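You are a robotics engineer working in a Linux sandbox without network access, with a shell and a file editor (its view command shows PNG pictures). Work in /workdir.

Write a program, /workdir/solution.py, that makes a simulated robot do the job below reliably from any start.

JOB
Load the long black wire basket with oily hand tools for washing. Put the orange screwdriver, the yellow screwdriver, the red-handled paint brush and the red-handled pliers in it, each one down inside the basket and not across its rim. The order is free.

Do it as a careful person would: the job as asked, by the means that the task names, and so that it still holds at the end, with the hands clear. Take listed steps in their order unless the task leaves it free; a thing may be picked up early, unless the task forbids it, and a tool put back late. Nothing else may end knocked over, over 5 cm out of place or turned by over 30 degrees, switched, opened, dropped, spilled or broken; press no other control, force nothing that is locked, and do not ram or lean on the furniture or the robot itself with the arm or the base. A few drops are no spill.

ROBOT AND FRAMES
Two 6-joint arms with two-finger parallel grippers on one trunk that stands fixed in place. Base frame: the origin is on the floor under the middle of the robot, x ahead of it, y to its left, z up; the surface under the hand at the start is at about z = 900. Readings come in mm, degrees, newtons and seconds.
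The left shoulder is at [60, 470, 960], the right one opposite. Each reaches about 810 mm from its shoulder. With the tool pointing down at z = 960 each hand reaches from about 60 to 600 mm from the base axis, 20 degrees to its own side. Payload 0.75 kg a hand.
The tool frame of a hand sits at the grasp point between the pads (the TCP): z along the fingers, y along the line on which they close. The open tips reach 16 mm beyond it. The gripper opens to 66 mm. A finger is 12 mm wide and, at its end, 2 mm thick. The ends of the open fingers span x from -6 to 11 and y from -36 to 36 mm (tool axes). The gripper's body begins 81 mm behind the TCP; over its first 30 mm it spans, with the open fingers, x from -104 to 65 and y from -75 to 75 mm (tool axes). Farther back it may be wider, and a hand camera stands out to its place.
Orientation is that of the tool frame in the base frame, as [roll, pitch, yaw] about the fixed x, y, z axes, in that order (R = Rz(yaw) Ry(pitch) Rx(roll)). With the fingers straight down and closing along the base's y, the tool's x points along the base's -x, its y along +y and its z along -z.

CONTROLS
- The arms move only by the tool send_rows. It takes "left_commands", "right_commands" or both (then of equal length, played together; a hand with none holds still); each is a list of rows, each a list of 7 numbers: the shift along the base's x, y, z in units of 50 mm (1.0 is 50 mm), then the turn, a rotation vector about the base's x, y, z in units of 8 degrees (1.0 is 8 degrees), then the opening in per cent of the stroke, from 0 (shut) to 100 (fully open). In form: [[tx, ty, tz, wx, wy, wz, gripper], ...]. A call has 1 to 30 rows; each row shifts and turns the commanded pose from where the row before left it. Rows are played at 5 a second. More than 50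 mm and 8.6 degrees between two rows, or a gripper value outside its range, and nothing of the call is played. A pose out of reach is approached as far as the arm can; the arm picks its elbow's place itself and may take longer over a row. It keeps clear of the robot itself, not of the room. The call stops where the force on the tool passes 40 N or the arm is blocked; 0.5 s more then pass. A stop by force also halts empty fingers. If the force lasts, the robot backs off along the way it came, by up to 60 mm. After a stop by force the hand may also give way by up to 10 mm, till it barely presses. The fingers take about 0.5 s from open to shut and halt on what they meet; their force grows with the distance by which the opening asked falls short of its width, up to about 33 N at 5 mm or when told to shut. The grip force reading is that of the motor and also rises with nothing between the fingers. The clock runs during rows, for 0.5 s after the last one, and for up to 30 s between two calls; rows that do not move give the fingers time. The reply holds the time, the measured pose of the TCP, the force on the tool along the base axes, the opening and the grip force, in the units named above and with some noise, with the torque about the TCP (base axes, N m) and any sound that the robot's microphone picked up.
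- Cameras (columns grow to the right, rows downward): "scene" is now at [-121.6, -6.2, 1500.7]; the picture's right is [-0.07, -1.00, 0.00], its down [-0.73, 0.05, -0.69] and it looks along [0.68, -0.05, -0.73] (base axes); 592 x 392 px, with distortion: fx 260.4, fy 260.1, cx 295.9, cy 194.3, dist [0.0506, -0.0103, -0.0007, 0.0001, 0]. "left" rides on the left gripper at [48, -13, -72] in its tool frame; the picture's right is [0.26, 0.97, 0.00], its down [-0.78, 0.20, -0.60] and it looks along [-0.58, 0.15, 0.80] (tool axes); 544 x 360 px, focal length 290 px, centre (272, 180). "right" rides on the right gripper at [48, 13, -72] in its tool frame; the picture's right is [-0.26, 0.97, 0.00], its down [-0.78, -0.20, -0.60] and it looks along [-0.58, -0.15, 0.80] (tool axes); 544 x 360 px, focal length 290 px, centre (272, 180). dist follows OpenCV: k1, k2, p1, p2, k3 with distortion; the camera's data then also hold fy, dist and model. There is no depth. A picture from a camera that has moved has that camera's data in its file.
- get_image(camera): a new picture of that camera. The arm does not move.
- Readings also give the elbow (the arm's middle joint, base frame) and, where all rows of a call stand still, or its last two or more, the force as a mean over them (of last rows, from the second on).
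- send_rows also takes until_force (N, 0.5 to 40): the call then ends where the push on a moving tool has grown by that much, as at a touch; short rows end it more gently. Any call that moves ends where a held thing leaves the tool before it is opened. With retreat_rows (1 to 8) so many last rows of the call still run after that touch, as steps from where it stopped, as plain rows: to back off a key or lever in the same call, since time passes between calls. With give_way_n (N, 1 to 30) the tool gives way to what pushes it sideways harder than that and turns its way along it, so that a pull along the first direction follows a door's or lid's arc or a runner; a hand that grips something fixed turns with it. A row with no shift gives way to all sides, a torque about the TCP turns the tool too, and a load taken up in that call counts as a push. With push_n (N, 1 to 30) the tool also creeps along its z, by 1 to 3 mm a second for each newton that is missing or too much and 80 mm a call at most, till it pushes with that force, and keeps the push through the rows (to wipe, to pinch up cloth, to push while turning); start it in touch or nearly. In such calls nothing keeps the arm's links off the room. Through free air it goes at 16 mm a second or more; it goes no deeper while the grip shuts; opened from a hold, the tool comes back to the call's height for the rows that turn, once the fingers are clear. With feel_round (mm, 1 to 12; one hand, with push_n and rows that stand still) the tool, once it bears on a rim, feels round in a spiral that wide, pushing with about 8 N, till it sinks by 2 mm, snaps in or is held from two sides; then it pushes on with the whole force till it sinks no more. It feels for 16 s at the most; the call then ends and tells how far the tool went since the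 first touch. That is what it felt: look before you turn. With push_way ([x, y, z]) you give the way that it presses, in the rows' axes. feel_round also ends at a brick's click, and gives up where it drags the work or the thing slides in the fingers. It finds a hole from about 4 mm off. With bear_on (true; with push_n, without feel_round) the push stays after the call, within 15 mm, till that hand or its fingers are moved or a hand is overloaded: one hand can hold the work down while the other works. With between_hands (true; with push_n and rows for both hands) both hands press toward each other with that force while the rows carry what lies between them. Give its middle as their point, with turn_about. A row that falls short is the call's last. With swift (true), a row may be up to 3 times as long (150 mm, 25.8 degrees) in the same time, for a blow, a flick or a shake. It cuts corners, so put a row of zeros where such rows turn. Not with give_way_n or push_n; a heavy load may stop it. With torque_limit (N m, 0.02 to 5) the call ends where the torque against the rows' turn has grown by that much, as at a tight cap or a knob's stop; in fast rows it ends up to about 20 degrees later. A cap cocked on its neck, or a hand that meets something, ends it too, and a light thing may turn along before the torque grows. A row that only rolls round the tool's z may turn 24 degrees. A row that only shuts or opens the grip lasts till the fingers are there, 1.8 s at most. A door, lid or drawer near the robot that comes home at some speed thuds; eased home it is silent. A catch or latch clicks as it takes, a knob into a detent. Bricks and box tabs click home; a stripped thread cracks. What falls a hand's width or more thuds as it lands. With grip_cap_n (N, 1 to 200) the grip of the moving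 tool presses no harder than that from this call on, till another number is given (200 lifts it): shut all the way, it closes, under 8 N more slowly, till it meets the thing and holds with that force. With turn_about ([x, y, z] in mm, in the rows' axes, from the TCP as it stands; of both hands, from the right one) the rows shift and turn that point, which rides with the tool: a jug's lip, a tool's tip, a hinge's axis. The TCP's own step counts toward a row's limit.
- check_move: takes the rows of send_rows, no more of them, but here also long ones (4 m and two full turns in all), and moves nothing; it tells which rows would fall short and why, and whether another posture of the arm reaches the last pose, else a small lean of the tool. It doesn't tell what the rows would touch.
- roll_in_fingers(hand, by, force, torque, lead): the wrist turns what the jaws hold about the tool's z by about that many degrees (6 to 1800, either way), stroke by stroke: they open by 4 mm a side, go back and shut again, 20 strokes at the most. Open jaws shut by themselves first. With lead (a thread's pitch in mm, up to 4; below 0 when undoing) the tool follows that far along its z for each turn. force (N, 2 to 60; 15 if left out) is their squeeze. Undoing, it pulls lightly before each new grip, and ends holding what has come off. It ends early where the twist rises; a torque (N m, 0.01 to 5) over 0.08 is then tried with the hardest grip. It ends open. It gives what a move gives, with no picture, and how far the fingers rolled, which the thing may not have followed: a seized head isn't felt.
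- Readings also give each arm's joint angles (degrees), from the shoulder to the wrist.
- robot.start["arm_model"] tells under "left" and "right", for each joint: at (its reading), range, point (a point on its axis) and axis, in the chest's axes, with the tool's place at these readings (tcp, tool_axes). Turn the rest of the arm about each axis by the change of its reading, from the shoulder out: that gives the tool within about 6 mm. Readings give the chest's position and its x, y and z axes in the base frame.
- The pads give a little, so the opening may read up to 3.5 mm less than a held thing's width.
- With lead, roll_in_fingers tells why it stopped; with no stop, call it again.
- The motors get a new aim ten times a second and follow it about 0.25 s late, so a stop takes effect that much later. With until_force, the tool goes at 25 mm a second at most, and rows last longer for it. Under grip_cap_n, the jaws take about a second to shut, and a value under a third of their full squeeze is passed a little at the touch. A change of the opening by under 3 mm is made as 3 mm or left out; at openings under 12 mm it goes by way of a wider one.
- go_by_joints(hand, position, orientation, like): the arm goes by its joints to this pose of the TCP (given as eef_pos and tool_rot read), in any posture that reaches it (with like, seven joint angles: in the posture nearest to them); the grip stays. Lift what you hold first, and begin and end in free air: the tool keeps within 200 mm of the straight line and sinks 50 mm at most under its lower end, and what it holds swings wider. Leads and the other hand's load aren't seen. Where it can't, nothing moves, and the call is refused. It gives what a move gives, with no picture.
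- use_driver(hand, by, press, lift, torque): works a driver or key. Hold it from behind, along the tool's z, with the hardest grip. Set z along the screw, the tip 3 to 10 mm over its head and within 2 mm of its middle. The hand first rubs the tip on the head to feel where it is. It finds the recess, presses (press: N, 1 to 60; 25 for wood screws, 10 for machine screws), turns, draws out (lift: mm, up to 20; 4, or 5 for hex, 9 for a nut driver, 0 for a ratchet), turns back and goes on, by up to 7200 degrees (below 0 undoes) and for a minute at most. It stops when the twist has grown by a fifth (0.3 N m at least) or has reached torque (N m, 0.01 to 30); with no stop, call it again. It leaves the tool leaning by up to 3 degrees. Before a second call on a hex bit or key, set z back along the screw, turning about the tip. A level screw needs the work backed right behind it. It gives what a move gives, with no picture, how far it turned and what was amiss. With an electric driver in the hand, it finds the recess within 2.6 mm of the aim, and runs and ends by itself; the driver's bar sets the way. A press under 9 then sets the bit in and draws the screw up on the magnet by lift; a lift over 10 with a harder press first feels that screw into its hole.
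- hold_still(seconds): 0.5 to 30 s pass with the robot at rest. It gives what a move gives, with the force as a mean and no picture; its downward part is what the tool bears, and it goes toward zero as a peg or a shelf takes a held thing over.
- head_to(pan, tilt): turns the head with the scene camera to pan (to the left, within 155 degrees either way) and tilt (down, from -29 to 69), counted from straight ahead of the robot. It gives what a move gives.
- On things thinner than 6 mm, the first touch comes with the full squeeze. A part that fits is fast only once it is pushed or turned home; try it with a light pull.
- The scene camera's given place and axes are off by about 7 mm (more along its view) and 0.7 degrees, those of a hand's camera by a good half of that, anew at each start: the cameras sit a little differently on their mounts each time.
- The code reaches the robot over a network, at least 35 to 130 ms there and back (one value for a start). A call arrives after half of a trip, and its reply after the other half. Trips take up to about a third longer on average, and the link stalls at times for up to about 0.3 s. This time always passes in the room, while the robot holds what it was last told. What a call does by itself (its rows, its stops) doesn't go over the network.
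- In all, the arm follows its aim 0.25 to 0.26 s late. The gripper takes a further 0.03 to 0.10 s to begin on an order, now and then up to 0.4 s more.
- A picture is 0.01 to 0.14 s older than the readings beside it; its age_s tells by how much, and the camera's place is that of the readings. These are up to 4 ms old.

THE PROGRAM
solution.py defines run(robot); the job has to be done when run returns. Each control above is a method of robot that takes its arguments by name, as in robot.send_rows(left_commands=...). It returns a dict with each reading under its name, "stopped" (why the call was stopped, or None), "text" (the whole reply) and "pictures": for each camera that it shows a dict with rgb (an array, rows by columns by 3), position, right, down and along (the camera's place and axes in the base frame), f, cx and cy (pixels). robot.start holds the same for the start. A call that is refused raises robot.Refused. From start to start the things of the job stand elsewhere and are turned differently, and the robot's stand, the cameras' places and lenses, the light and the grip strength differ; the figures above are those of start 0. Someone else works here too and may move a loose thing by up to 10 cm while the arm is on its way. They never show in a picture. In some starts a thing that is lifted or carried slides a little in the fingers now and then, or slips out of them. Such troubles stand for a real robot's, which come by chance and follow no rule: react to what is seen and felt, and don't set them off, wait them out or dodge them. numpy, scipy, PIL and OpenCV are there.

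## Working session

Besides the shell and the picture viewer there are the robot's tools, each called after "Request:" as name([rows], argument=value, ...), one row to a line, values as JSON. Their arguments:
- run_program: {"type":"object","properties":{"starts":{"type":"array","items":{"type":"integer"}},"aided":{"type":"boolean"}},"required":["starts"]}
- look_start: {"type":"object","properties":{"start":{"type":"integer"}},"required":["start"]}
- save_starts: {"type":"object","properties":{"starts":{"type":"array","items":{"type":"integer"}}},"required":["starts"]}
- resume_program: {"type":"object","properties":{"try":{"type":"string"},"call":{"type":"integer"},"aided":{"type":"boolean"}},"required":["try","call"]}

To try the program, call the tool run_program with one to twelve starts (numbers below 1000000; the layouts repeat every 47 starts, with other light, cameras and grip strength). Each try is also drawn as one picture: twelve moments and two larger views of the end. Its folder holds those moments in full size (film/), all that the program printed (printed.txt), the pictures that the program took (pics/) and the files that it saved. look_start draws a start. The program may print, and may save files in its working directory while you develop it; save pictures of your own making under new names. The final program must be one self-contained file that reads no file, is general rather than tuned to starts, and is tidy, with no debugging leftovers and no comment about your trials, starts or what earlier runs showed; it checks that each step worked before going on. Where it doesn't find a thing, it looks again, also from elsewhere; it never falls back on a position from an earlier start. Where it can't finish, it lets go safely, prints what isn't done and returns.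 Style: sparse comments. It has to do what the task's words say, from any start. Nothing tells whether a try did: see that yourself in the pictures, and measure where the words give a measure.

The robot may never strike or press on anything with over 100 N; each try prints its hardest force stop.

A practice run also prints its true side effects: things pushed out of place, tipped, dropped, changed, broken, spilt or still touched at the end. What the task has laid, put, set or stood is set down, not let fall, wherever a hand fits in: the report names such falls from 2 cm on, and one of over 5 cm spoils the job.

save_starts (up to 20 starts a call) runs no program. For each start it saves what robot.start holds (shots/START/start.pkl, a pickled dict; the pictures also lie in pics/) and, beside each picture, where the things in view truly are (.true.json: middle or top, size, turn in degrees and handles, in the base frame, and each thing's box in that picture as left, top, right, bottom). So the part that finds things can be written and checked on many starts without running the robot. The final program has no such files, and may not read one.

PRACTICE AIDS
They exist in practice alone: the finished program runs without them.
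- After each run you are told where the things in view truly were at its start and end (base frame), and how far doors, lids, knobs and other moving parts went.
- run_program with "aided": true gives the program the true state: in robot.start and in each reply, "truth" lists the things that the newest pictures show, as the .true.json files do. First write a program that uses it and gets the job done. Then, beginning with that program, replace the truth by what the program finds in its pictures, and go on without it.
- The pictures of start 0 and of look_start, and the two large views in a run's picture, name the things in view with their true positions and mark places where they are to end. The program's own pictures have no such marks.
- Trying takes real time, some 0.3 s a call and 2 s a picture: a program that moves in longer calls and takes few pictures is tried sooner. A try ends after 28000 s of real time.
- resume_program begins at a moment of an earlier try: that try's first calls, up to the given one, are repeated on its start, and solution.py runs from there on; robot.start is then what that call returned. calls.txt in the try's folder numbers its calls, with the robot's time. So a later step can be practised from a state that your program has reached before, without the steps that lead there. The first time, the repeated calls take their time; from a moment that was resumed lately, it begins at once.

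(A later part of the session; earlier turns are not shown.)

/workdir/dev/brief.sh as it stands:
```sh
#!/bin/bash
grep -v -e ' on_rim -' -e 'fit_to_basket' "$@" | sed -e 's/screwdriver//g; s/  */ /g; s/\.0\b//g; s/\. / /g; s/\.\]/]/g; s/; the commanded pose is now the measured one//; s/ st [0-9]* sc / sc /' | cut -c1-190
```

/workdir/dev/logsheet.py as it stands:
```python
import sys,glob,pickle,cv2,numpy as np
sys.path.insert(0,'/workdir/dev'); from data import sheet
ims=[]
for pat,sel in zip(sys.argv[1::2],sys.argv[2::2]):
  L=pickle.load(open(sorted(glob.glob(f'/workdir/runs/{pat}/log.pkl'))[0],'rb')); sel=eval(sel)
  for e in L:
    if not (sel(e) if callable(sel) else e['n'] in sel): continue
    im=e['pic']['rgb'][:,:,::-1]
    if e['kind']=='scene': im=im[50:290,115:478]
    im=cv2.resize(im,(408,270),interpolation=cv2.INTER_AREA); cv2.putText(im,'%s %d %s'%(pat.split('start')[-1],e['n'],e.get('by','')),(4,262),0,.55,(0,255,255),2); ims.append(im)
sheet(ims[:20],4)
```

Request:
run_program(starts=[48,49,51,52,54,55,56,57,58,60,61,62], aided=true)

```text
start 48: the program ran to its end; ended at 555 s after 362 calls; force stops 1, the hardest at 40 N; side effects: none; picture: runs/026_start48/film.png
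truly, at the start (base frame, mm): orange screwdriver middle [337.0, -116.0, 920.0], turned -95.0 degrees; yellow screwdriver middle [331.0, -480.0, 913.0], turned 92.0 degrees; paint brush middle [390.0, 245.0, 908.0], turned -154.0 degrees; ring pliers middle [566.0, -434.0, 906.0], turned -21.0 degrees; hex key middle [454.0, -484.0, 902.0], turned -175.0 degrees; mesh basket middle [454.0, -58.0, 972.0], turned -94.0 degrees
truly, at the end (base frame, mm): orange screwdriver middle [445.0, -37.0, 924.0], turned 96.0 degrees; yellow screwdriver middle [419.0, -31.0, 911.0], turned 87.0 degrees; paint brush middle [479.0, -14.0, 912.0], turned 93.0 degrees; ring pliers middle [451.0, -54.0, 939.0], turned -26.0 degrees; shift solenoid middle [522.0, -710.0, 1011.0], turned -158.0 degrees; hex key middle [454.0, -484.0, 902.0], turned -175.0 degrees; shift solenoid middle [536.0, -742.0, 1011.0], turned -158.0 degrees; clutch drum middle [471.0, -809.0, 940.0], turned -90.0 degrees; shift solenoid middle [546.0, -770.0, 1011.0], turned -158.0 degrees; valve body middle [504.0, -825.0, 1010.0], turned -158.0 degrees; shift solenoid middle [556.0, -801.0, 1011.0], turned -158.0 degrees
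truly, parts that move: pliers handle turns from 0 (shut) to 24 (open) degrees: -0 at the start, -0 to 2.6 on the way, 2.2 at the end; tester on key slides from 0 (shut) to 2 (open) mm: -0 at the start, -0 to -0 on the way, -0 at the end; test key slides from 0 (shut) to 2 (open) mm: -0 at the start, -0 to -0 on the way, -0 at the end; pump hub bush slides from 0 (shut) to 15 (open) mm: 0 at the start, 0 to 0 on the way, 0 at the end
yellow screwdriver: stopped in row 1 (right hand): the force on the tool passed its limit at 40 N (the readings are from after the stop); the commanded pose is now the measured one
All four tools are in the basket.

start 49: the program ran to its end; ended at 417 s after 278 calls; force stops 0; side effects: none; picture: runs/026_start49/film.png
truly, at the start (base frame, mm): orange screwdriver middle [375.0, 94.0, 920.0], turned 97.0 degrees; mesh basket top [495.0, 70.0, 905.0], turned -90.0 degrees; yellow screwdriver middle [329.0, -279.0, 913.0], turned 98.0 degrees; paint brush middle [409.0, 354.0, 908.0], turned 4.0 degrees; ring pliers middle [615.0, -333.0, 906.0], turned 121.0 degrees; shift solenoid middle [522.0, -510.0, 1011.0], turned -158.0 degrees; shift solenoid middle [536.0, -542.0, 1011.0], turned -158.0 degrees; shift solenoid middle [546.0, -570.0, 1011.0], turned -158.0 degrees; valve body middle [504.0, -625.0, 1010.0], turned -158.0 degrees; clutch drum middle [471.0, -609.0, 940.0], turned -90.0 degrees; shift solenoid middle [556.0, -601.0, 1011.0], turned -158.0 degrees; shift solenoid middle [568.0, -632.0, 1011.0], turned -158.0 degrees; shift solenoid middle [586.0, -688.0, 1011.0], turned -158.0 degrees; funnel middle [630.0, 390.0, 962.0], turned -90.0 degrees; pliers handle middle [601.0, -285.0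, 906.0], turned to -0.0 degrees (shut 0.0, open 24.0)
truly, at the end (base frame, mm): orange screwdriver middle [462.0, 52.0, 920.0], turned 91.0 degrees; mesh basket top [495.0, 70.0, 905.0], turned -90.0 degrees; yellow screwdriver middle [528.0, 52.0, 924.0], turned 92.0 degrees; paint brush middle [502.0, 137.0, 917.0], turned -84.0 degrees; ring pliers middle [509.0, 29.0, 925.0], turned -16.0 degrees; valve body middle [504.0, -625.0, 1010.0], turned -158.0 degrees; clutch drum middle [471.0, -609.0, 940.0], turned -90.0 degrees; shift solenoid middle [522.0, -510.0, 1011.0], turned -158.0 degrees; shift solenoid middle [536.0, -542.0, 1011.0], turned -158.0 degrees; shift solenoid middle [546.0, -570.0, 1011.0], turned -158.0 degrees; shift solenoid middle [556.0, -601.0, 1011.0], turned -158.0 degrees; shift solenoid middle [568.0, -632.0, 1011.0], turned -158.0 degrees; shift solenoid middle [586.0, -688.0, 1011.0], turned -158.0 degrees
truly, parts that move: pliers handle turns from 0 (shut) to 24 (open) degrees: -0 at the start, -0 to 15.6 on the way, 15.5 at the end; tester on key slides from 0 (shut) to 2 (open) mm: -0 at the start, -0 to -0 on the way, -0 at the end; test key slides from 0 (shut) to 2 (open) mm: -0 at the start, -0 to -0 on the way, -0 at the end
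All four tools are in the basket.

start 51: the program ran to its end; ended at 498 s after 356 calls; force stops 2, the hardest at 60 N; side effects: none; picture: runs/026_start51/film.png
truly, at the start (base frame, mm): orange screwdriver middle [295.0, -10.0, 920.0], turned -106.0 degrees; mesh basket top [429.0, -78.0, 905.0], turned 89.0 degrees; yellow screwdriver middle [289.0, -371.0, 913.0], turned 62.0 degrees; paint brush middle [388.0, 382.0, 908.0], turned 80.0 degrees; ring pliers middle [632.0, -418.0, 906.0], turned 161.0 degrees; shift solenoid middle [472.0, -610.0, 1011.0], turned -158.0 degrees; hex key middle [404.0, -384.0, 902.0], turned -175.0 degrees; shift solenoid middle [486.0, -642.0, 1011.0], turned -158.0 degrees; shift solenoid middle [496.0, -670.0, 1011.0], turned -158.0 degrees; valve body middle [454.0, -725.0, 1010.0], turned -158.0 degrees; shift solenoid middle [506.0, -701.0, 1011.0], turned -158.0 degrees; clutch drum middle [421.0, -709.0, 940.0], turned -90.0 degrees; shift solenoid middle [518.0, -732.0, 1011.0], turned -158.0 degrees; pliers handle middle [591.0, -391.0, 906.0], turned to -0.0 degrees (shut 0.0, open 24.0); funnel middle [580.0, 290.0, 962.0], turned -90.0 degrees
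truly, at the end (base frame, mm): orange screwdriver middle [410.0, -84.0, 923.0], turned 98.0 degrees; mesh basket top [429.0, -78.0, 905.0], turned 89.0 degrees; yellow screwdriver middle [466.0, -96.0, 911.0], turned 89.0 degrees; paint brush middle [422.0, -45.0, 930.0], turned 73.0 degrees; ring pliers middle [460.0, -76.0, 932.0], turned -34.0 degrees; shift solenoid middle [472.0, -610.0, 1011.0], turned -158.0 degrees; shift solenoid middle [486.0, -642.0, 1011.0], turned -158.0 degrees; valve body middle [454.0, -725.0, 1010.0], turned -158.0 degrees; clutch drum middle [421.0, -709.0, 940.0], turned -90.0 degrees; shift solenoid middle [496.0, -670.0, 1011.0], turned -158.0 degrees; shift solenoid middle [506.0, -701.0, 1011.0], turned -158.0 degrees; shift solenoid middle [518.0, -732.0, 1011.0], turned -158.0 degrees; shift solenoid middle [536.0, -788.0, 1011.0], turned -158.0 degrees
truly, parts that move: pliers handle turns from 0 (shut) to 24 (open) degrees: -0 at the start, -0 to 10.4 on the way, 10.4 at the end; tester on key slides from 0 (shut) to 2 (open) mm: -0 at the start, -0 to -0 on the way, -0 at the end; test key slides from 0 (shut) to 2 (open) mm: -0 at the start, -0 to -0 on the way, -0 at the end; pump hub bush slides from 0 (shut) to 15 (open) mm: 0 at the start, 0 to 0 on the way, 0 at the end
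pliers: stopped in row 7 (right hand): the force on the tool passed its limit at 40 N (the readings are from after the stop); the commanded pose is now the measured one
All four tools are in the basket.

start 52: the program ran to its end; ended at 439 s after 305 calls; force stops 0; side effects: none; picture: runs/026_start52/film.png
truly, at the start (base frame, mm): orange screwdriver middle [349.0, -16.0, 920.0], turned 86.0 degrees; yellow screwdriver middle [295.0, -335.0, 913.0], turned -56.0 degrees; paint brush middle [290.0, 251.0, 908.0], turned 96.0 degrees; ring pliers middle [551.0, -470.0, 906.0], turned -2.0 degrees; hex key middle [404.0, -484.0, 902.0], turned -175.0 degrees; shift solenoid middle [472.0, -710.0, 1011.0], turned -158.0 degrees; shift solenoid middle [486.0, -742.0, 1011.0], turned -158.0 degrees; shift solenoid middle [496.0, -770.0, 1011.0], turned -158.0 degrees; pliers handle middle [598.0, -485.0, 906.0], turned to -0.0 degrees (shut 0.0, open 24.0); spacer sleeve middle [609.0, -373.0, 903.0], turned -90.0 degrees; shift solenoid middle [506.0, -801.0, 1011.0], turned -158.0 degrees; clutch drum middle [421.0, -809.0, 940.0], turned -90.0 degrees; valve body middle [454.0, -825.0, 1010.0], turned -158.0 degrees; pump hub bush middle [600.0, 690.0, 945.0], slid to 0.0 (shut 0.0, open 15.0); valve body bolt middle [651.0, -390.0, 904.0], turned 131.0 degrees; shift solenoid middle [518.0, -832.0, 1011.0], turned -158.0 degrees
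truly, at the end (base frame, mm): orange screwdriver middle [438.0, -93.0, 924.0], turned 97.0 degrees; yellow screwdriver middle [407.0, -91.0, 914.0], turned 91.0 degrees; paint brush middle [484.0, -88.0, 928.0], turned 90.0 degrees; ring pliers middle [466.0, -61.0, 926.0], turned -7.0 degrees; shift solenoid middle [472.0, -710.0, 1011.0], turned -158.0 degrees; hex key middle [404.0, -484.0, 902.0], turned -175.0 degrees; shift solenoid middle [486.0, -742.0, 1011.0], turned -158.0 degrees; shift solenoid middle [496.0, -770.0, 1011.0], turned -158.0 degrees; clutch drum middle [421.0, -809.0, 940.0], turned -90.0 degrees; valve body middle [454.0, -825.0, 1010.0], turned -158.0 degrees; shift solenoid middle [506.0, -801.0, 1011.0], turned -158.0 degrees; shift solenoid middle [518.0, -832.0, 1011.0], turned -158.0 degrees
truly, parts that move: pliers handle turns from 0 (shut) to 24 (open) degrees: -0 at the start, -0 to 9.1 on the way, 9.1 at the end; pump hub bush slides from 0 (shut) to 15 (open) mm: 0 at the start, 0 to 0 on the way, 0 at the end; bath heat key slides from 0 (shut) to 2 (open) mm: -0 at the start, -0 to -0 on the way, -0 at the end; tester on key slides from 0 (shut) to 2 (open) mm: -0 at the start, -0 to -0 on the way, -0 at the end; test key slides from 0 (shut) to 2 (open) mm: -0 at the start, -0 to -0 on the way, -0 at the end; sun gear bush slides from 0 (shut) to 15 (open) mm: 0 at the start, 0 to 0 on the way, 0 at the end; probe arm turns from -9 (shut) to 106 (open) degrees: 106 at the start, 106 to 106 on the way, 106 at the end
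All four tools are in the basket.

start 54: the program ran to its end; ended at 440 s after 283 calls; force stops 0; side effects: none; picture: runs/026_start54/film.png
truly, at the start (base frame, mm): orange screwdriver middle [268.0, -74.0, 920.0], turned 87.0 degrees; mesh basket top [428.0, -118.0, 905.0], turned 95.0 degrees; yellow screwdriver middle [296.0, -331.0, 913.0], turned -68.0 degrees; paint brush middle [352.0, 324.0, 908.0], turned -55.0 degrees; ring pliers middle [629.0, -523.0, 906.0], turned 91.0 degrees; mesh basket middle [428.0, -118.0, 972.0], turned 95.0 degrees; hex key middle [404.0, -434.0, 902.0], turned -175.0 degrees; funnel middle [580.0, 240.0, 962.0], turned -90.0 degrees
truly, at the end (base frame, mm): orange screwdriver middle [460.0, -115.0, 924.0], turned 94.0 degrees; yellow screwdriver middle [443.0, -130.0, 914.0], turned 84.0 degrees; paint brush middle [413.0, -104.0, 912.0], turned 85.0 degrees; ring pliers middle [419.0, -68.0, 928.0], turned -13.0 degrees; shift solenoid middle [472.0, -660.0, 1011.0], turned -158.0 degrees; shift solenoid middle [486.0, -692.0, 1011.0], turned -158.0 degrees; valve body middle [454.0, -775.0, 1010.0], turned -158.0 degrees; clutch drum middle [421.0, -759.0, 940.0], turned -90.0 degrees; shift solenoid middle [496.0, -720.0, 1011.0], turned -158.0 degrees; hex key middle [404.0, -434.0, 902.0], turned -175.0 degrees; shift solenoid middle [506.0, -751.0, 1011.0], turned -158.0 degrees; shift solenoid middle [518.0, -782.0, 1011.0], turned -158.0 degrees
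truly, parts that move: pliers handle turns from 0 (shut) to 24 (open) degrees: -0 at the start, -0 to 3.4 on the way, 3.4 at the end; bath heat key slides from 0 (shut) to 2 (open) mm: -0 at the start, -0 to -0 on the way, -0 at the end; bath start key slides from 0 (shut) to 2 (open) mm: -0 at the start, -0 to -0 on the way, -0 at the end; tester on key slides from 0 (shut) to 2 (open) mm: -0 at the start, -0 to -0 on the way, -0 at the end; test key slides from 0 (shut) to 2 (open) mm: -0 at the start, -0 to -0 on the way, -0 at the end; pump hub bush slides from 0 (shut) to 15 (open) mm: 0 at the start, 0 to 0 on the way, 0 at the end
All four tools are in the basket.

start 55: the program ran to its end; ended at 479 s after 311 calls; force stops 0; side effects: none; picture: runs/026_start55/film.png
truly, at the start (base frame, mm): orange screwdriver middle [332.0, 1.0, 920.0], turned 73.0 degrees; yellow screwdriver middle [379.0, -364.0, 913.0], turned 90.0 degrees; paint brush middle [441.0, 384.0, 908.0], turned -85.0 degrees; ring pliers middle [673.0, -400.0, 906.0], turned 132.0 degrees; shift solenoid middle [522.0, -610.0, 1011.0], turned -158.0 degrees; hex key middle [454.0, -384.0, 902.0], turned -175.0 degrees; shift solenoid middle [536.0, -642.0, 1011.0], turned -158.0 degrees; shift solenoid middle [546.0, -670.0, 1011.0], turned -158.0 degrees; clutch drum middle [471.0, -709.0, 940.0], turned -90.0 degrees; valve body middle [504.0, -725.0, 1010.0], turned -158.0 degrees; shift solenoid middle [556.0, -701.0, 1011.0], turned -158.0 degrees; shift solenoid middle [568.0, -732.0, 1011.0], turned -158.0 degrees; funnel middle [630.0, 290.0, 962.0], turned -90.0 degrees; pliers handle middle [651.0, -356.0, 906.0], turned to -0.0 degrees (shut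 0.0, open 24.0)
truly, at the end (base frame, mm): orange screwdriver middle [510.0, -93.0, 917.0], turned 92.0 degrees; yellow screwdriver middle [518.0, -110.0, 937.0], turned -85.0 degrees; paint brush middle [471.0, -39.0, 912.0], turned 94.0 degrees; ring pliers middle [477.0, 15.0, 928.0], turned -18.0 degrees; shift solenoid middle [522.0, -610.0, 1011.0], turned -158.0 degrees; valve body middle [504.0, -725.0, 1010.0], turned -158.0 degrees; clutch drum middle [471.0, -709.0, 940.0], turned -90.0 degrees; shift solenoid middle [536.0, -642.0, 1011.0], turned -158.0 degrees; shift solenoid middle [546.0, -670.0, 1011.0], turned -158.0 degrees; shift solenoid middle [556.0, -701.0, 1011.0], turned -158.0 degrees; shift solenoid middle [568.0, -732.0, 1011.0], turned -158.0 degrees
truly, parts that move: pliers handle turns from 0 (shut) to 24 (open) degrees: -0 at the start, -0 to 4.7 on the way, 4.6 at the end; tester on key slides from 0 (shut) to 2 (open) mm: -0 at the start, -0 to -0 on the way, -0 at the end; test key slides from 0 (shut) to 2 (open) mm: -0 at the start, -0 to -0 on the way, -0 at the end; pump hub bush slides from 0 (shut) to 15 (open) mm: 0 at the start, 0 to 0 on the way, 0 at the end
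yellow screwdriver: a finger has not come down to the bench
All four tools are in the basket.

start 56: the program ran to its end; ended at 433 s after 287 calls; force stops 0; side effects: none; picture: runs/026_start56/film.png
truly, at the start (base frame, mm): orange screwdriver middle [303.0, -64.0, 920.0], turned 61.0 degrees; mesh basket top [445.0, -130.0, 905.0], turned -90.0 degrees; yellow screwdriver middle [294.0, -367.0, 913.0], turned 136.0 degrees; paint brush middle [332.0, 254.0, 908.0], turned -151.0 degrees; ring pliers middle [585.0, -564.0, 906.0], turned 34.0 degrees; mesh basket middle [445.0, -130.0, 972.0], turned -90.0 degrees; hex key middle [404.0, -484.0, 902.0], turned -175.0 degrees; pump hub bush middle [600.0, 690.0, 945.0], slid to 0.0 (shut 0.0, open 15.0); pump hub middle [600.0, 690.0, 920.0], turned -90.0 degrees; funnel middle [580.0, 190.0, 962.0], turned -90.0 degrees
truly, at the end (base frame, mm): orange screwdriver middle [423.0, -123.0, 920.0], turned 102.0 degrees; yellow screwdriver middle [457.0, -149.0, 939.0], turned 76.0 degrees; paint brush middle [468.0, -116.0, 913.0], turned 95.0 degrees; ring pliers middle [455.0, -136.0, 949.0], turned 168.0 degrees; shift solenoid middle [472.0, -710.0, 1011.0], turned -158.0 degrees; hex key middle [404.0, -484.0, 902.0], turned -175.0 degrees; shift solenoid middle [486.0, -742.0, 1011.0], turned -158.0 degrees; shift solenoid middle [496.0, -770.0, 1011.0], turned -158.0 degrees; valve body middle [454.0, -825.0, 1010.0], turned -158.0 degrees; clutch drum middle [421.0, -809.0, 940.0], turned -90.0 degrees; shift solenoid middle [506.0, -801.0, 1011.0], turned -158.0 degrees; shift solenoid middle [518.0, -832.0, 1011.0], turned -158.0 degrees
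truly, parts that move: pump hub bush slides from 0 (shut) to 15 (open) mm: 0 at the start, 0 to 0 on the way, 0 at the end; bath heat key slides from 0 (shut) to 2 (open) mm: -0 at the start, -0 to -0 on the way, -0 at the end; bath start key slides from 0 (shut) to 2 (open) mm: -0 at the start, -0 to -0 on the way, -0 at the end; tester on key slides from 0 (shut) to 2 (open) mm: -0 at the start, -0 to -0 on the way, -0 at the end; pliers handle turns from 0 (shut) to 24 (open) degrees: -0 at the start, -0 to 9.1 on the way, 3.5 at the end; test key slides from 0 (shut) to 2 (open) mm: -0 at the start, -0 to -0 on the way, -0 at the end; sun gear bush slides from 0 (shut) to 15 (open) mm: 0 at the start, 0 to 0 on the way, 0 at the end
All four tools are in the basket.

start 57: the program ran to its end; ended at 580 s after 378 calls; force stops 2, the hardest at 40 N; side effects: none; picture: runs/026_start57/film.png
truly, at the start (base frame, mm): orange screwdriver middle [410.0, 64.0, 920.0], turned 88.0 degrees; mesh basket top [495.0, -30.0, 905.0], turned -90.0 degrees; yellow screwdriver middle [347.0, -289.0, 913.0], turned -50.0 degrees; paint brush middle [454.0, 371.0, 908.0], turned -78.0 degrees; ring pliers middle [666.0, -416.0, 906.0], turned -154.0 degrees; shift solenoid middle [522.0, -610.0, 1011.0], turned -158.0 degrees; hex key middle [454.0, -384.0, 902.0], turned -175.0 degrees; shift solenoid middle [536.0, -642.0, 1011.0], turned -158.0 degrees; shift solenoid middle [546.0, -670.0, 1011.0], turned -158.0 degrees; clutch drum middle [471.0, -709.0, 940.0], turned -90.0 degrees; valve body middle [504.0, -725.0, 1010.0], turned -158.0 degrees; shift solenoid middle [556.0, -701.0, 1011.0], turned -158.0 degrees; shift solenoid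 middle [568.0, -732.0, 1011.0], turned -158.0 degrees; pliers handle middle [617.0, -425.0, 906.0], turned to -0.0 degrees (shut 0.0, open 24.0); funnel middle [630.0, 290.0, 962.0], turned -90.0 degrees
truly, at the end (base frame, mm): orange screwdriver middle [542.0, -52.0, 917.0], turned 87.0 degrees; mesh basket top [506.0, -26.0, 905.0], turned -90.0 degrees; yellow screwdriver middle [499.0, -92.0, 912.0], turned 84.0 degrees; paint brush middle [483.0, -33.0, 912.0], turned 84.0 degrees; ring pliers middle [521.0, -51.0, 929.0], turned -14.0 degrees; shift solenoid middle [522.0, -610.0, 1011.0], turned -158.0 degrees; valve body middle [504.0, -725.0, 1010.0], turned -158.0 degrees; shift solenoid middle [536.0, -642.0, 1011.0], turned -158.0 degrees; clutch drum middle [471.0, -709.0, 940.0], turned -90.0 degrees; shift solenoid middle [546.0, -670.0, 1011.0], turned -158.0 degrees; shift solenoid middle [556.0, -701.0, 1011.0], turned -158.0 degrees; shift solenoid middle [568.0, -732.0, 1011.0], turned -158.0 degrees
truly, parts that move: pliers handle turns from 0 (shut) to 24 (open) degrees: -0 at the start, -0 to 9.5 on the way, 9.5 at the end; test key slides from 0 (shut) to 2 (open) mm: -0 at the start, -0 to -0 on the way, -0 at the end; tester on key slides from 0 (shut) to 2 (open) mm: -0 at the start, -0 to -0 on the way, -0 at the end; pump hub bush slides from 0 (shut) to 15 (open) mm: 0 at the start, 0 to 0 on the way, 0 at the end
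yellow screwdriver: stopped in row 9 (right hand): the held thing left the tool; the commanded pose is now the measured one
pliers: stopped in row 11 (right hand): the force on the tool passed its limit at 40 N (the readings are from after the stop); the commanded pose is now the measured one
All four tools are in the basket.

start 58: the program ran to its end; ended at 508 s after 335 calls; force stops 0; side effects: none; picture: runs/026_start58/film.png
truly, at the start (base frame, mm): orange screwdriver middle [274.0, -35.0, 920.0], turned -101.0 degrees; yellow screwdriver middle [305.0, -294.0, 913.0], turned -124.0 degrees; paint brush middle [358.0, 292.0, 908.0], turned 92.0 degrees; ring pliers middle [611.0, -451.0, 906.0], turned -103.0 degrees; hex key middle [404.0, -434.0, 902.0], turned -175.0 degrees; shift solenoid middle [472.0, -660.0, 1011.0], turned -158.0 degrees; shift solenoid middle [486.0, -692.0, 1011.0], turned -158.0 degrees; shift solenoid middle [496.0, -720.0, 1011.0], turned -158.0 degrees; shift solenoid middle [506.0, -751.0, 1011.0], turned -158.0 degrees; pliers handle middle [588.0, -494.0, 906.0], turned to -0.0 degrees (shut 0.0, open 24.0); valve body middle [454.0, -775.0, 1010.0], turned -158.0 degrees; clutch drum middle [421.0, -759.0, 940.0], turned -90.0 degrees; shift solenoid middle [518.0, -782.0, 1011.0], turned -158.0 degrees; funnel middle [580.0, 240.0, 962.0], turned -90.0 degrees; spacer sleeve middle [609.0, -323.0, 903.0], turned -90.0 degrees
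truly, at the end (base frame, mm): orange screwdriver middle [434.0, -77.0, 924.0], turned 106.0 degrees; yellow screwdriver middle [416.0, -133.0, 954.0], turned -102.0 degrees; paint brush middle [469.0, -38.0, 926.0], turned 96.0 degrees; ring pliers middle [441.0, -139.0, 943.0], turned -22.0 degrees; shift solenoid middle [472.0, -660.0, 1011.0], turned -158.0 degrees; shift solenoid middle [486.0, -692.0, 1011.0], turned -158.0 degrees; valve body middle [454.0, -775.0, 1010.0], turned -158.0 degrees; shift solenoid middle [496.0, -720.0, 1011.0], turned -158.0 degrees; clutch drum middle [421.0, -759.0, 940.0], turned -90.0 degrees; hex key middle [404.0, -434.0, 902.0], turned -175.0 degrees; shift solenoid middle [506.0, -751.0, 1011.0], turned -158.0 degrees; shift solenoid middle [518.0, -782.0, 1011.0], turned -158.0 degrees; shift solenoid middle [536.0, -838.0, 1011.0], turned -158.0 degrees
truly, parts that move: pliers handle turns from 0 (shut) to 24 (open) degrees: -0 at the start, -0 to 2.3 on the way, 2.3 at the end; test key slides from 0 (shut) to 2 (open) mm: -0 at the start, -0 to -0 on the way, -0 at the end; tester on key slides from 0 (shut) to 2 (open) mm: -0 at the start, -0 to -0 on the way, -0 at the end; bath heat key slides from 0 (shut) to 2 (open) mm: -0 at the start, -0 to -0 on the way, -0 at the end; pump hub bush slides from 0 (shut) to 15 (open) mm: 0 at the start, 0 to 0 on the way, 0 at the end
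orange screwdriver: stopped in row 1 (right hand): the held thing left the tool; the commanded pose is now the measured one
yellow screwdriver: stopped in row 10 (right hand): the held thing left the tool; the commanded pose is now the measured one
All four tools are in the basket.

start 60: the program ran to its end; ended at 447 s after 310 calls; force stops 0; side effects: none; picture: runs/026_start60/film.png
truly, at the start (base frame, mm): orange screwdriver middle [389.0, -15.0, 920.0], turned -84.0 degrees; mesh basket top [495.0, -80.0, 905.0], turned -90.0 degrees; yellow screwdriver middle [334.0, -347.0, 913.0], turned 97.0 degrees; paint brush middle [462.0, 262.0, 908.0], turned 57.0 degrees; ring pliers middle [539.0, -525.0, 906.0], turned -77.0 degrees; hex key middle [454.0, -434.0, 902.0], turned -175.0 degrees; mesh basket middle [495.0, -80.0, 972.0], turned -90.0 degrees
truly, at the end (base frame, mm): orange screwdriver middle [465.0, -38.0, 912.0], turned -97.0 degrees; yellow screwdriver middle [512.0, -140.0, 919.0], turned 94.0 degrees; paint brush middle [510.0, -14.0, 912.0], turned -92.0 degrees; ring pliers middle [486.0, -71.0, 928.0], turned -16.0 degrees; shift solenoid middle [522.0, -660.0, 1011.0], turned -158.0 degrees; shift solenoid middle [536.0, -692.0, 1011.0], turned -158.0 degrees; clutch drum middle [471.0, -759.0, 940.0], turned -90.0 degrees; hex key middle [454.0, -434.0, 902.0], turned -175.0 degrees; valve body middle [504.0, -775.0, 1010.0], turned -158.0 degrees; shift solenoid middle [546.0, -720.0, 1011.0], turned -158.0 degrees; shift solenoid middle [556.0, -751.0, 1011.0], turned -158.0 degrees
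truly, parts that move: pliers handle turns from 0 (shut) to 24 (open) degrees: -0 at the start, -0 to 3.9 on the way, 3.9 at the end; tester on key slides from 0 (shut) to 2 (open) mm: -0 at the start, -0 to -0 on the way, -0 at the end; test key slides from 0 (shut) to 2 (open) mm: -0 at the start, -0 to -0 on the way, -0 at the end; probe arm turns from -9 (shut) to 106 (open) degrees: 106 at the start, 106 to 106 on the way, 106 at the end; bath heat key slides from 0 (shut) to 2 (open) mm: -0 at the start, -0 to -0 on the way, -0 at the end; bath start key slides from 0 (shut) to 2 (open) mm: -0 at the start, -0 to -0 on the way, -0 at the end; pump hub bush slides from 0 (shut) to 15 (open) mm: 0 at the start, 0 to 0 on the way, 0 at the end
pliers: it is no longer under the hand
All four tools are in the basket.

start 61: the program ran to its end; ended at 600 s after 412 calls; force stops 1, the hardest at 40 N; side effects: none; picture: runs/026_start61/film.png
truly, at the start (base frame, mm): orange screwdriver middle [376.0, -95.0, 920.0], turned 104.0 degrees; mesh basket top [495.0, -80.0, 905.0], turned -90.0 degrees; yellow screwdriver middle [382.0, -419.0, 913.0], turned 114.0 degrees; paint brush middle [376.0, 214.0, 908.0], turned -167.0 degrees; ring pliers middle [652.0, -527.0, 906.0], turned 64.0 degrees; hex key middle [454.0, -434.0, 902.0], turned -175.0 degrees; mesh basket middle [495.0, -80.0, 972.0], turned -90.0 degrees
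truly, at the end (base frame, mm): orange screwdriver middle [489.0, -72.0, 917.0], turned -89.0 degrees; yellow screwdriver middle [533.0, -155.0, 925.0], turned -90.0 degrees; paint brush middle [518.0, -90.0, 923.0], turned 85.0 degrees; ring pliers middle [492.0, -111.0, 930.0], turned 153.0 degrees; shift solenoid middle [522.0, -660.0, 1011.0], turned -158.0 degrees; shift solenoid middle [536.0, -692.0, 1011.0], turned -158.0 degrees; clutch drum middle [471.0, -759.0, 940.0], turned -90.0 degrees; valve body middle [504.0, -775.0, 1010.0], turned -158.0 degrees; hex key middle [454.0, -434.0, 902.0], turned -175.0 degrees; shift solenoid middle [546.0, -720.0, 1011.0], turned -158.0 degrees; shift solenoid middle [556.0, -751.0, 1011.0], turned -158.0 degrees
truly, parts that move: pliers handle turns from 0 (shut) to 24 (open) degrees: -0 at the start, -0 to 9.7 on the way, 6.3 at the end; test key slides from 0 (shut) to 2 (open) mm: -0 at the start, -0 to -0 on the way, -0 at the end; tester on key slides from 0 (shut) to 2 (open) mm: -0 at the start, -0 to -0 on the way, -0 at the end; pump hub bush slides from 0 (shut) to 15 (open) mm: 0 at the start, 0 to 0 on the way, 0 at the end
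paint brush: stopped in row 1 (left hand): the force on the tool passed its limit at 40 N (the readings are from after the stop); the commanded pose is now the measured one
paint brush: stopped in row 9 (left hand): the held thing left the tool; the commanded pose is now the measured one
All four tools are in the basket.

start 62: the program ran to its end; ended at 411 s after 281 calls; force stops 0; side effects: none; picture: runs/026_start62/film.png
truly, at the start (base frame, mm): orange screwdriver middle [389.0, -68.0, 920.0], turned -99.0 degrees; mesh basket top [495.0, -30.0, 905.0], turned -90.0 degrees; yellow screwdriver middle [388.0, -313.0, 913.0], turned 107.0 degrees; paint brush middle [452.0, 369.0, 908.0], turned -83.0 degrees; ring pliers middle [616.0, -399.0, 906.0], turned -107.0 degrees; shift solenoid middle [522.0, -610.0, 1011.0], turned -158.0 degrees; hex key middle [454.0, -384.0, 902.0], turned -175.0 degrees; shift solenoid middle [536.0, -642.0, 1011.0], turned -158.0 degrees; shift solenoid middle [546.0, -670.0, 1011.0], turned -158.0 degrees; clutch drum middle [471.0, -709.0, 940.0], turned -90.0 degrees; valve body middle [504.0, -725.0, 1010.0], turned -158.0 degrees; shift solenoid middle [556.0, -701.0, 1011.0], turned -158.0 degrees; pliers handle middle [590.0, -441.0, 906.0], turned to -0.0 degrees (shut 0.0, open 24.0); funnel middle [630.0, 290.0, 962.0], turned -90.0 degrees
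truly, at the end (base frame, mm): orange screwdriver middle [496.0, 14.0, 924.0], turned 95.0 degrees; mesh basket top [495.0, -30.0, 905.0], turned -90.0 degrees; yellow screwdriver middle [501.0, -103.0, 935.0], turned 101.0 degrees; paint brush middle [468.0, -12.0, 926.0], turned 87.0 degrees; ring pliers middle [523.0, -33.0, 934.0], turned -172.0 degrees; shift solenoid middle [522.0, -610.0, 1011.0], turned -158.0 degrees; valve body middle [504.0, -725.0, 1010.0], turned -158.0 degrees; clutch drum middle [471.0, -709.0, 940.0], turned -90.0 degrees; shift solenoid middle [536.0, -642.0, 1011.0], turned -158.0 degrees; shift solenoid middle [546.0, -670.0, 1011.0], turned -158.0 degrees; shift solenoid middle [556.0, -701.0, 1011.0], turned -158.0 degrees; hex key middle [454.0, -384.0, 902.0], turned -175.0 degrees; shift solenoid middle [568.0, -732.0, 1011.0], turned -158.0 degrees
truly, parts that move: pliers handle turns from 0 (shut) to 24 (open) degrees: -0 at the start, -0 to 3.1 on the way, 3.1 at the end; test key slides from 0 (shut) to 2 (open) mm: -0 at the start, -0 to -0 on the way, -0 at the end; tester on key slides from 0 (shut) to 2 (open) mm: -0 at the start, -0 to -0 on the way, -0 at the end; pump hub bush slides from 0 (shut) to 15 (open) mm: 0 at the start, 0 to 0 on the way, 0 at the end
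All four tools are in the basket.
```

```bash
cd /workdir; for s in 48 51 57 61; do echo "== $s"; dev/brief.sh runs/026_start$s/notes.txt | grep -v ' inspect' | grep -B4 -A3 'STOP.*force' | sed 's/the force on the tool passed its limit//' | cut -c1-170; done
```

```text
== 48
182 278s sight S([ 331 -518 915] 93 seen 0.57 m 0.99 f 0.54 sc 1.31) 
184 279s sight S([ 331 -518 914] 93 seen 0.60 m 0.97 f 0.58 sc 1.34) 
193 286s touch_down - p[ 330 -516 916] op 41.4 g2 F[0.5, 0.8, 14.3] exp 919
194 286s sight S([ 331 -518 913] 93 seen 0.59 m 0.97 f 0.58 sc 1.33) 
 STOP call 195 stopped in row 1 (right hand):  at 40 N (the reading [([328, -516, 915.9], [4.3, -0.3, 5.1])]
 PRINT yellow : stopped in row 1 (right hand):  at 40 N (the readings are from after the stop)
200 299s locate S([ 323 -521 912] 98 seen 1.00 m 0.78 f 0.69 sc 1.17) yellow T([326, -480, 913] yaw 94 tilt 2 z [898, 929])
200 299s plan_pick H(right yel t22 l0 +) S([ 323 -521 912] 98 seen 1.00 m 0.78 f 0.69 sc 1.17)
== 51
159 237s sight S([ 263 -403 911] 64 seen 1.00 m 1.00 f 0.90 sc 1.92) 
165 243s sight S([ 264 -402 908] 64 seen 1.00 m 1.00 f 0.89 sc 1.81) 
168 245s sight S([ 266 -401 908] 65 seen 1.00 m 1.00 f 0.89 sc 1.77) 
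173 249s sight S([ 267 -402 908] 65 seen 1.00 m 1.00 f 0.87 sc 1.80) 
 STOP call 183 stopped in row 1 (right hand):  at 60 N (the reading [([265.7, -407.5, 912.7], [-3.2, -10.2, 20])]
184 258s touch_down - p[ 266 -408 913] op 41.3 g2 F[-17.4, 2.8, 6.1] exp 912
185 258s sight S([ 267 -402 909] 65 seen 0.87 m 1.00 f 0.86 sc 1.77) 
188 263s grasp S([ 267 -402 908] 65 seen 1.00 m 1.00 f 0.87 sc 1.80) p[ 267 -407 1069] op 16.2 g33 F[2.1, 2.2, -10.2]
--
255 348s touch_down - p[ 596 -413 917] op 32.1 g1 F[3.8, 4.1, 10.6] exp 920
256 348s sight S([ 624 -462 907] -89 seen 0.66 m 0.91 f 0.47 sc 1.03) 
259 354s grasp S([ 620 -461 910] -91 seen 0.77 m 0.99 f 0.62 sc 1.27) p[ 594 -415 1070] op 13.2 g33 F[-31, -7.5, -16.6]
260 354s check_hold H(right pli t-22 l0 + g0) m 0.97 op 13.2 p[ 594 -415 1070] T([629, -423, 1059] yaw 160 tilt 5 z [1042, 1077])
 STOP call 261 stopped in row 7 (right hand):  at 40 N (the reading [([590.2, -388.8, 1086.9], [-21.8, -6.8, -14.2])]
261 357s plan_relay S([ 595 -504 907] -121 seen 0.00 m 0.00 f 0.00 sc 0.00) 
273 372s touch_down - p[ 595 -457 918] op 13.2 g33 F[23.2, 4.1, 15.8] exp 917
 PRINT pliers: stopped in row 7 (right hand):  at 40 N (the readings are from after the stop)
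== 57
289 443s touch_down - p[ 645 -439 920] op 32 g0 F[-0.1, 0.3, 4] exp 915
290 443s sight S([ 692 -447 905] -38 seen 0.37 m 0.92 f 0.34 sc 0.88) 
293 449s grasp S([ 694 -447 903] -37 seen 0.45 m 1.00 f 0.38 sc 1.01) p[ 643 -442 1074] op 13.1 g33 F[-31.7, -2.6, -16.2]
294 449s check_hold H(right pli t22 l0 - g0) m 0.96 op 13.1 p[ 643 -442 1074] T([664, -418, 1060] yaw -153 tilt 1 z [1052, 1069])
 STOP call 295 stopped in row 17 (right hand):  at 40 N (the readin [([614.5, -289.1, 1118.8], [-29, -13.5, -18.9])]
295 454s plan_relay S([ 703 -398 907] -7 seen 0.00 m 0.00 f 0.00 sc 0.00) 
 STOP call 296 stopped in row 11 (right hand):  at 40 N (the readin [([633.8, -394.6, 1087.1], [-18.8, -1.8, -11.4])]
 PRINT pliers: stopped in row 11 (right hand):  at 40 N (the readings are from after the stop)
300 467s locate S([ 688 -391 907] -7 seen 1.00 m 0.92 f 0.66 sc 1.47) pliers T([648, -377, 906] yaw -114 tilt 0 z [899, 914])
300 467s plan_pick H(right pli t-22 l0 + g0) S([ 688 -391 907] -7 seen 1.00 m 0.92 f 0.66 sc 1.47)
== 61
136 205s check_hold H(left pai t22 l0 +) m 0.90 op 22.8 p[ 497 -57 1121] T([503, -32, 1099] yaw 90 tilt 40 z [1025, 1172])
140 BASKET B([506 -77] -2.5 0.55) None
144 214s check_hold H(left pai t22 l0 +) m 0.89 op 22.8 p[ 503 -31 1157] T([509, -6, 1134] yaw 90 tilt 41 z [1059, 1210])
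148 216s check_hold H(left pai t22 l0 +) m 0.89 op 22.8 p[ 509 -36 1165] T([516, -12, 1142] yaw 86 tilt 41 z [1067, 1218])
 STOP call 151 stopped in row 1 (left hand):  at 40 N (the readings [([508.5, -57.7, 1123.8], [-1.3, 0.8, -0.4])]
152 222s plan_relay S([387 265 909] 100 seen 0.00 m 0.00 f 0.00 sc 0.00) 
168 247s touch_down - p[389 261 917] op 22.4 g28 F[-2.9, 3.4, 5.4] exp 919
 PRINT paint brush: stopped in row 1 (left hand):  at 40 N (the readings are from after the stop)
```

```bash
cd /workdir && sed -n '/paint brush T/,/plan_relay/p' runs/026_start61/notes.txt | grep -v ' sight' | cut -c1-200 | head -30; grep -h BASKET runs/026*/notes.txt | awk '$1>5'; python3 dev/logsheet.py 026_start61 'range(128,152)'
```

```text
 94  154s locate S([413. 225. 909.] -166 seen 1.00 m 0.91 f 0.83 st 0 sc 1.54) paint brush T([376.0, 214.0, 908.0] yaw -167 tilt 0 z [900.0, 917.0])
 94  154s plan_pick H(left pai t22 l0 +) S([413. 225. 909.] -166 seen 1.00 m 0.91 f 0.83 st 0 sc 1.54)
118  186s touch_down - p[406. 219. 919.] op 44.4 g1 F[-5.9, 4.1, 9.4] exp 920
122  192s grasp S([412. 221. 910.] -170 seen 0.96 m 0.98 f 0.89 st 0 sc 1.61) p[ 408.  215. 1069.] op 22.8 g28 F[-0.3, 1.4, -10.8]
123  192s check_hold  H(left pai t22 l0 +) m 0.91 op 22.8 p[ 408.  215. 1069.] T([377.0, 210.0, 1060.0] yaw -167 tilt 1 z [1051.0, 1070.0])
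126  198s check_hold  H(left pai t22 l0 +) m 0.90 op 22.8 p[ 497.  -29. 1147.] T([502.0, -4.0, 1125.0] yaw 93 tilt 41 z [1050.0, 1200.0])
126  198s fit_to_basket [-4.3  4.3 -5.9 -1.2  1.   1.9] [44.9  0.   0.   0.  27.   0.   0.   0. ] 
130  200s check_hold  H(left pai t22 l0 +) m 0.90 op 22.8 p[ 497.  -36. 1164.] T([503.0, -12.0, 1142.0] yaw 90 tilt 42 z [1067.0, 1218.0])
130  200s fit_to_basket [-8.7  4.5 -6.2 -0.3  0.7  2.8] [33.1  0.   0.   0.  28.5  0.   0.   0. ] 
136  205s check_hold  H(left pai t22 l0 +) m 0.90 op 22.8 p[ 497.  -57. 1121.] T([503.0, -32.0, 1099.0] yaw 90 tilt 40 z [1025.0, 1172.0])
136  205s fit_to_basket [-8.3  4.5 -6.  -0.6  1.1  4.5] [77.5  0.   0.   0.  17.7  0.   0.   0. ] 
140 BASKET B([506. -77.] -2.5 0.55) None
144  214s check_hold  H(left pai t22 l0 +) m 0.89 op 22.8 p[ 503.  -31. 1157.] T([509.0, -6.0, 1134.0] yaw 90 tilt 41 z [1059.0, 1210.0])
144  214s fit_to_basket [-3.6  4.1 -5.8 -1.3 -0.5  1.2] [42.5  0.   0.   0.  29.4  0.   0.   0. ] 
148  216s check_hold  H(left pai t22 l0 +) m 0.89 op 22.8 p[ 509.  -36. 1165.] T([516.0, -12.0, 1142.0] yaw 86 tilt 41 z [1067.0, 1218.0])
148  216s fit_to_basket [-8.4  4.8 -6.2 -0.1  1.   3. ] [33.3  0.   0.   0.  29.8  0.   0.   0. ] 
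   STOP call 151 stopped in row 1 (left hand): the force on the tool passed its limit at 40 N (the readings [([508.5, -57.7, 1123.8], [-1.3, 0.8, -0.4])]
152  222s plan_relay S([387. 265. 909.] 100 seen 0.00 m 0.00 f 0.00 st 0 sc 0.00) 
173  258s locate S([387. 254. 909.] 103 seen 1.00 m 0.77 f 0.59 st 0 sc 1.16) paint brush T([382.0, 291.0, 908.0] yaw 103 tilt 0 z [900.0, 917.0])
173  258s plan_pick H(left pai t-22 l0 +) S([387. 254. 909.] 103 seen 1.00 m 0.77 f 0.59 st 0 sc 1.16)
203  295s touch_down - p[390. 255. 916.] op 43.8 g0 F[3.2, -2.7, 9.4] exp 920
   STOP call 207 stopped in row 9 (left hand): the held thing left the tool; the commanded pose is now the  [([389.8, 251.5, 1013.5], [3.4, -2.1, 1.6])]
  PRINT paint brush: stopped in row 9 (left hand): the held thing left the tool; the commanded pose is now the measured one
212  311s locate S([388. 248. 909.] 103 seen 1.00 m 0.74 f 0.57 st 0 sc 1.09) paint brush T([383.0, 285.0, 908.0] yaw 103 tilt 0 z [900.0, 917.0])
212  311s plan_pick H(left pai t-11 l0 -) S([388. 248. 909.] 103 seen 1.00 m 0.74 f 0.57 st 0 sc 1.09)
239  346s touch_down - p[393. 257. 916.] op 43.0 g0 F[-3.5, 2.4, 10.8] exp 918
243  353s grasp S([392. 250. 910.] 101 seen 0.74 m 0.99 f 0.76 st 0 sc 1.43) p[ 393.  254. 1074.] op 21.7 g27 F[-1.0, 0.8, -10.0]
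244  353s check_hold  H(left pai t-11 l0 -) m 1.00 op 21.7 p[ 393.  254. 1074.] T([386.0, 284.0, 1066.0] yaw 103 tilt 4 z [1051.0, 1081.0])
247  357s check_hold  H(left pai t-11 l0 -) m 1.00 op 21.7 p[ 508.  -26. 1161.] T([516.0, -5.0, 1138.0] yaw 89 tilt 53 z [1048.0, 1228.0])
247  357s fit_to_basket [ 9.4  3.9 -6.  -3.1  2.5 -0. ] [126.6  66.1  69.2  45.3 102.9   0.   70.4   0. ] 
270 BASKET B([448. -84.] -3.3 0.41) None
146 BASKET B([ 444. -136.] 0.9 0.62) [445.0, -130.0, 905.0]
209 BASKET B([ 444. -136.] 0.6 0.63) [445.0, -130.0, 905.0]
287 BASKET B([ 445. -136.] 0.6 0.62) None
 84 BASKET B([507. -25.] 0.8 0.57) [506.0, -27.0, 905.0]
 18 BASKET B([460. -91.] 5.8 0.37) None
279 BASKET B([457. -93.] -0.8 0.43) None
140 BASKET B([506. -77.] -2.5 0.55) None
```

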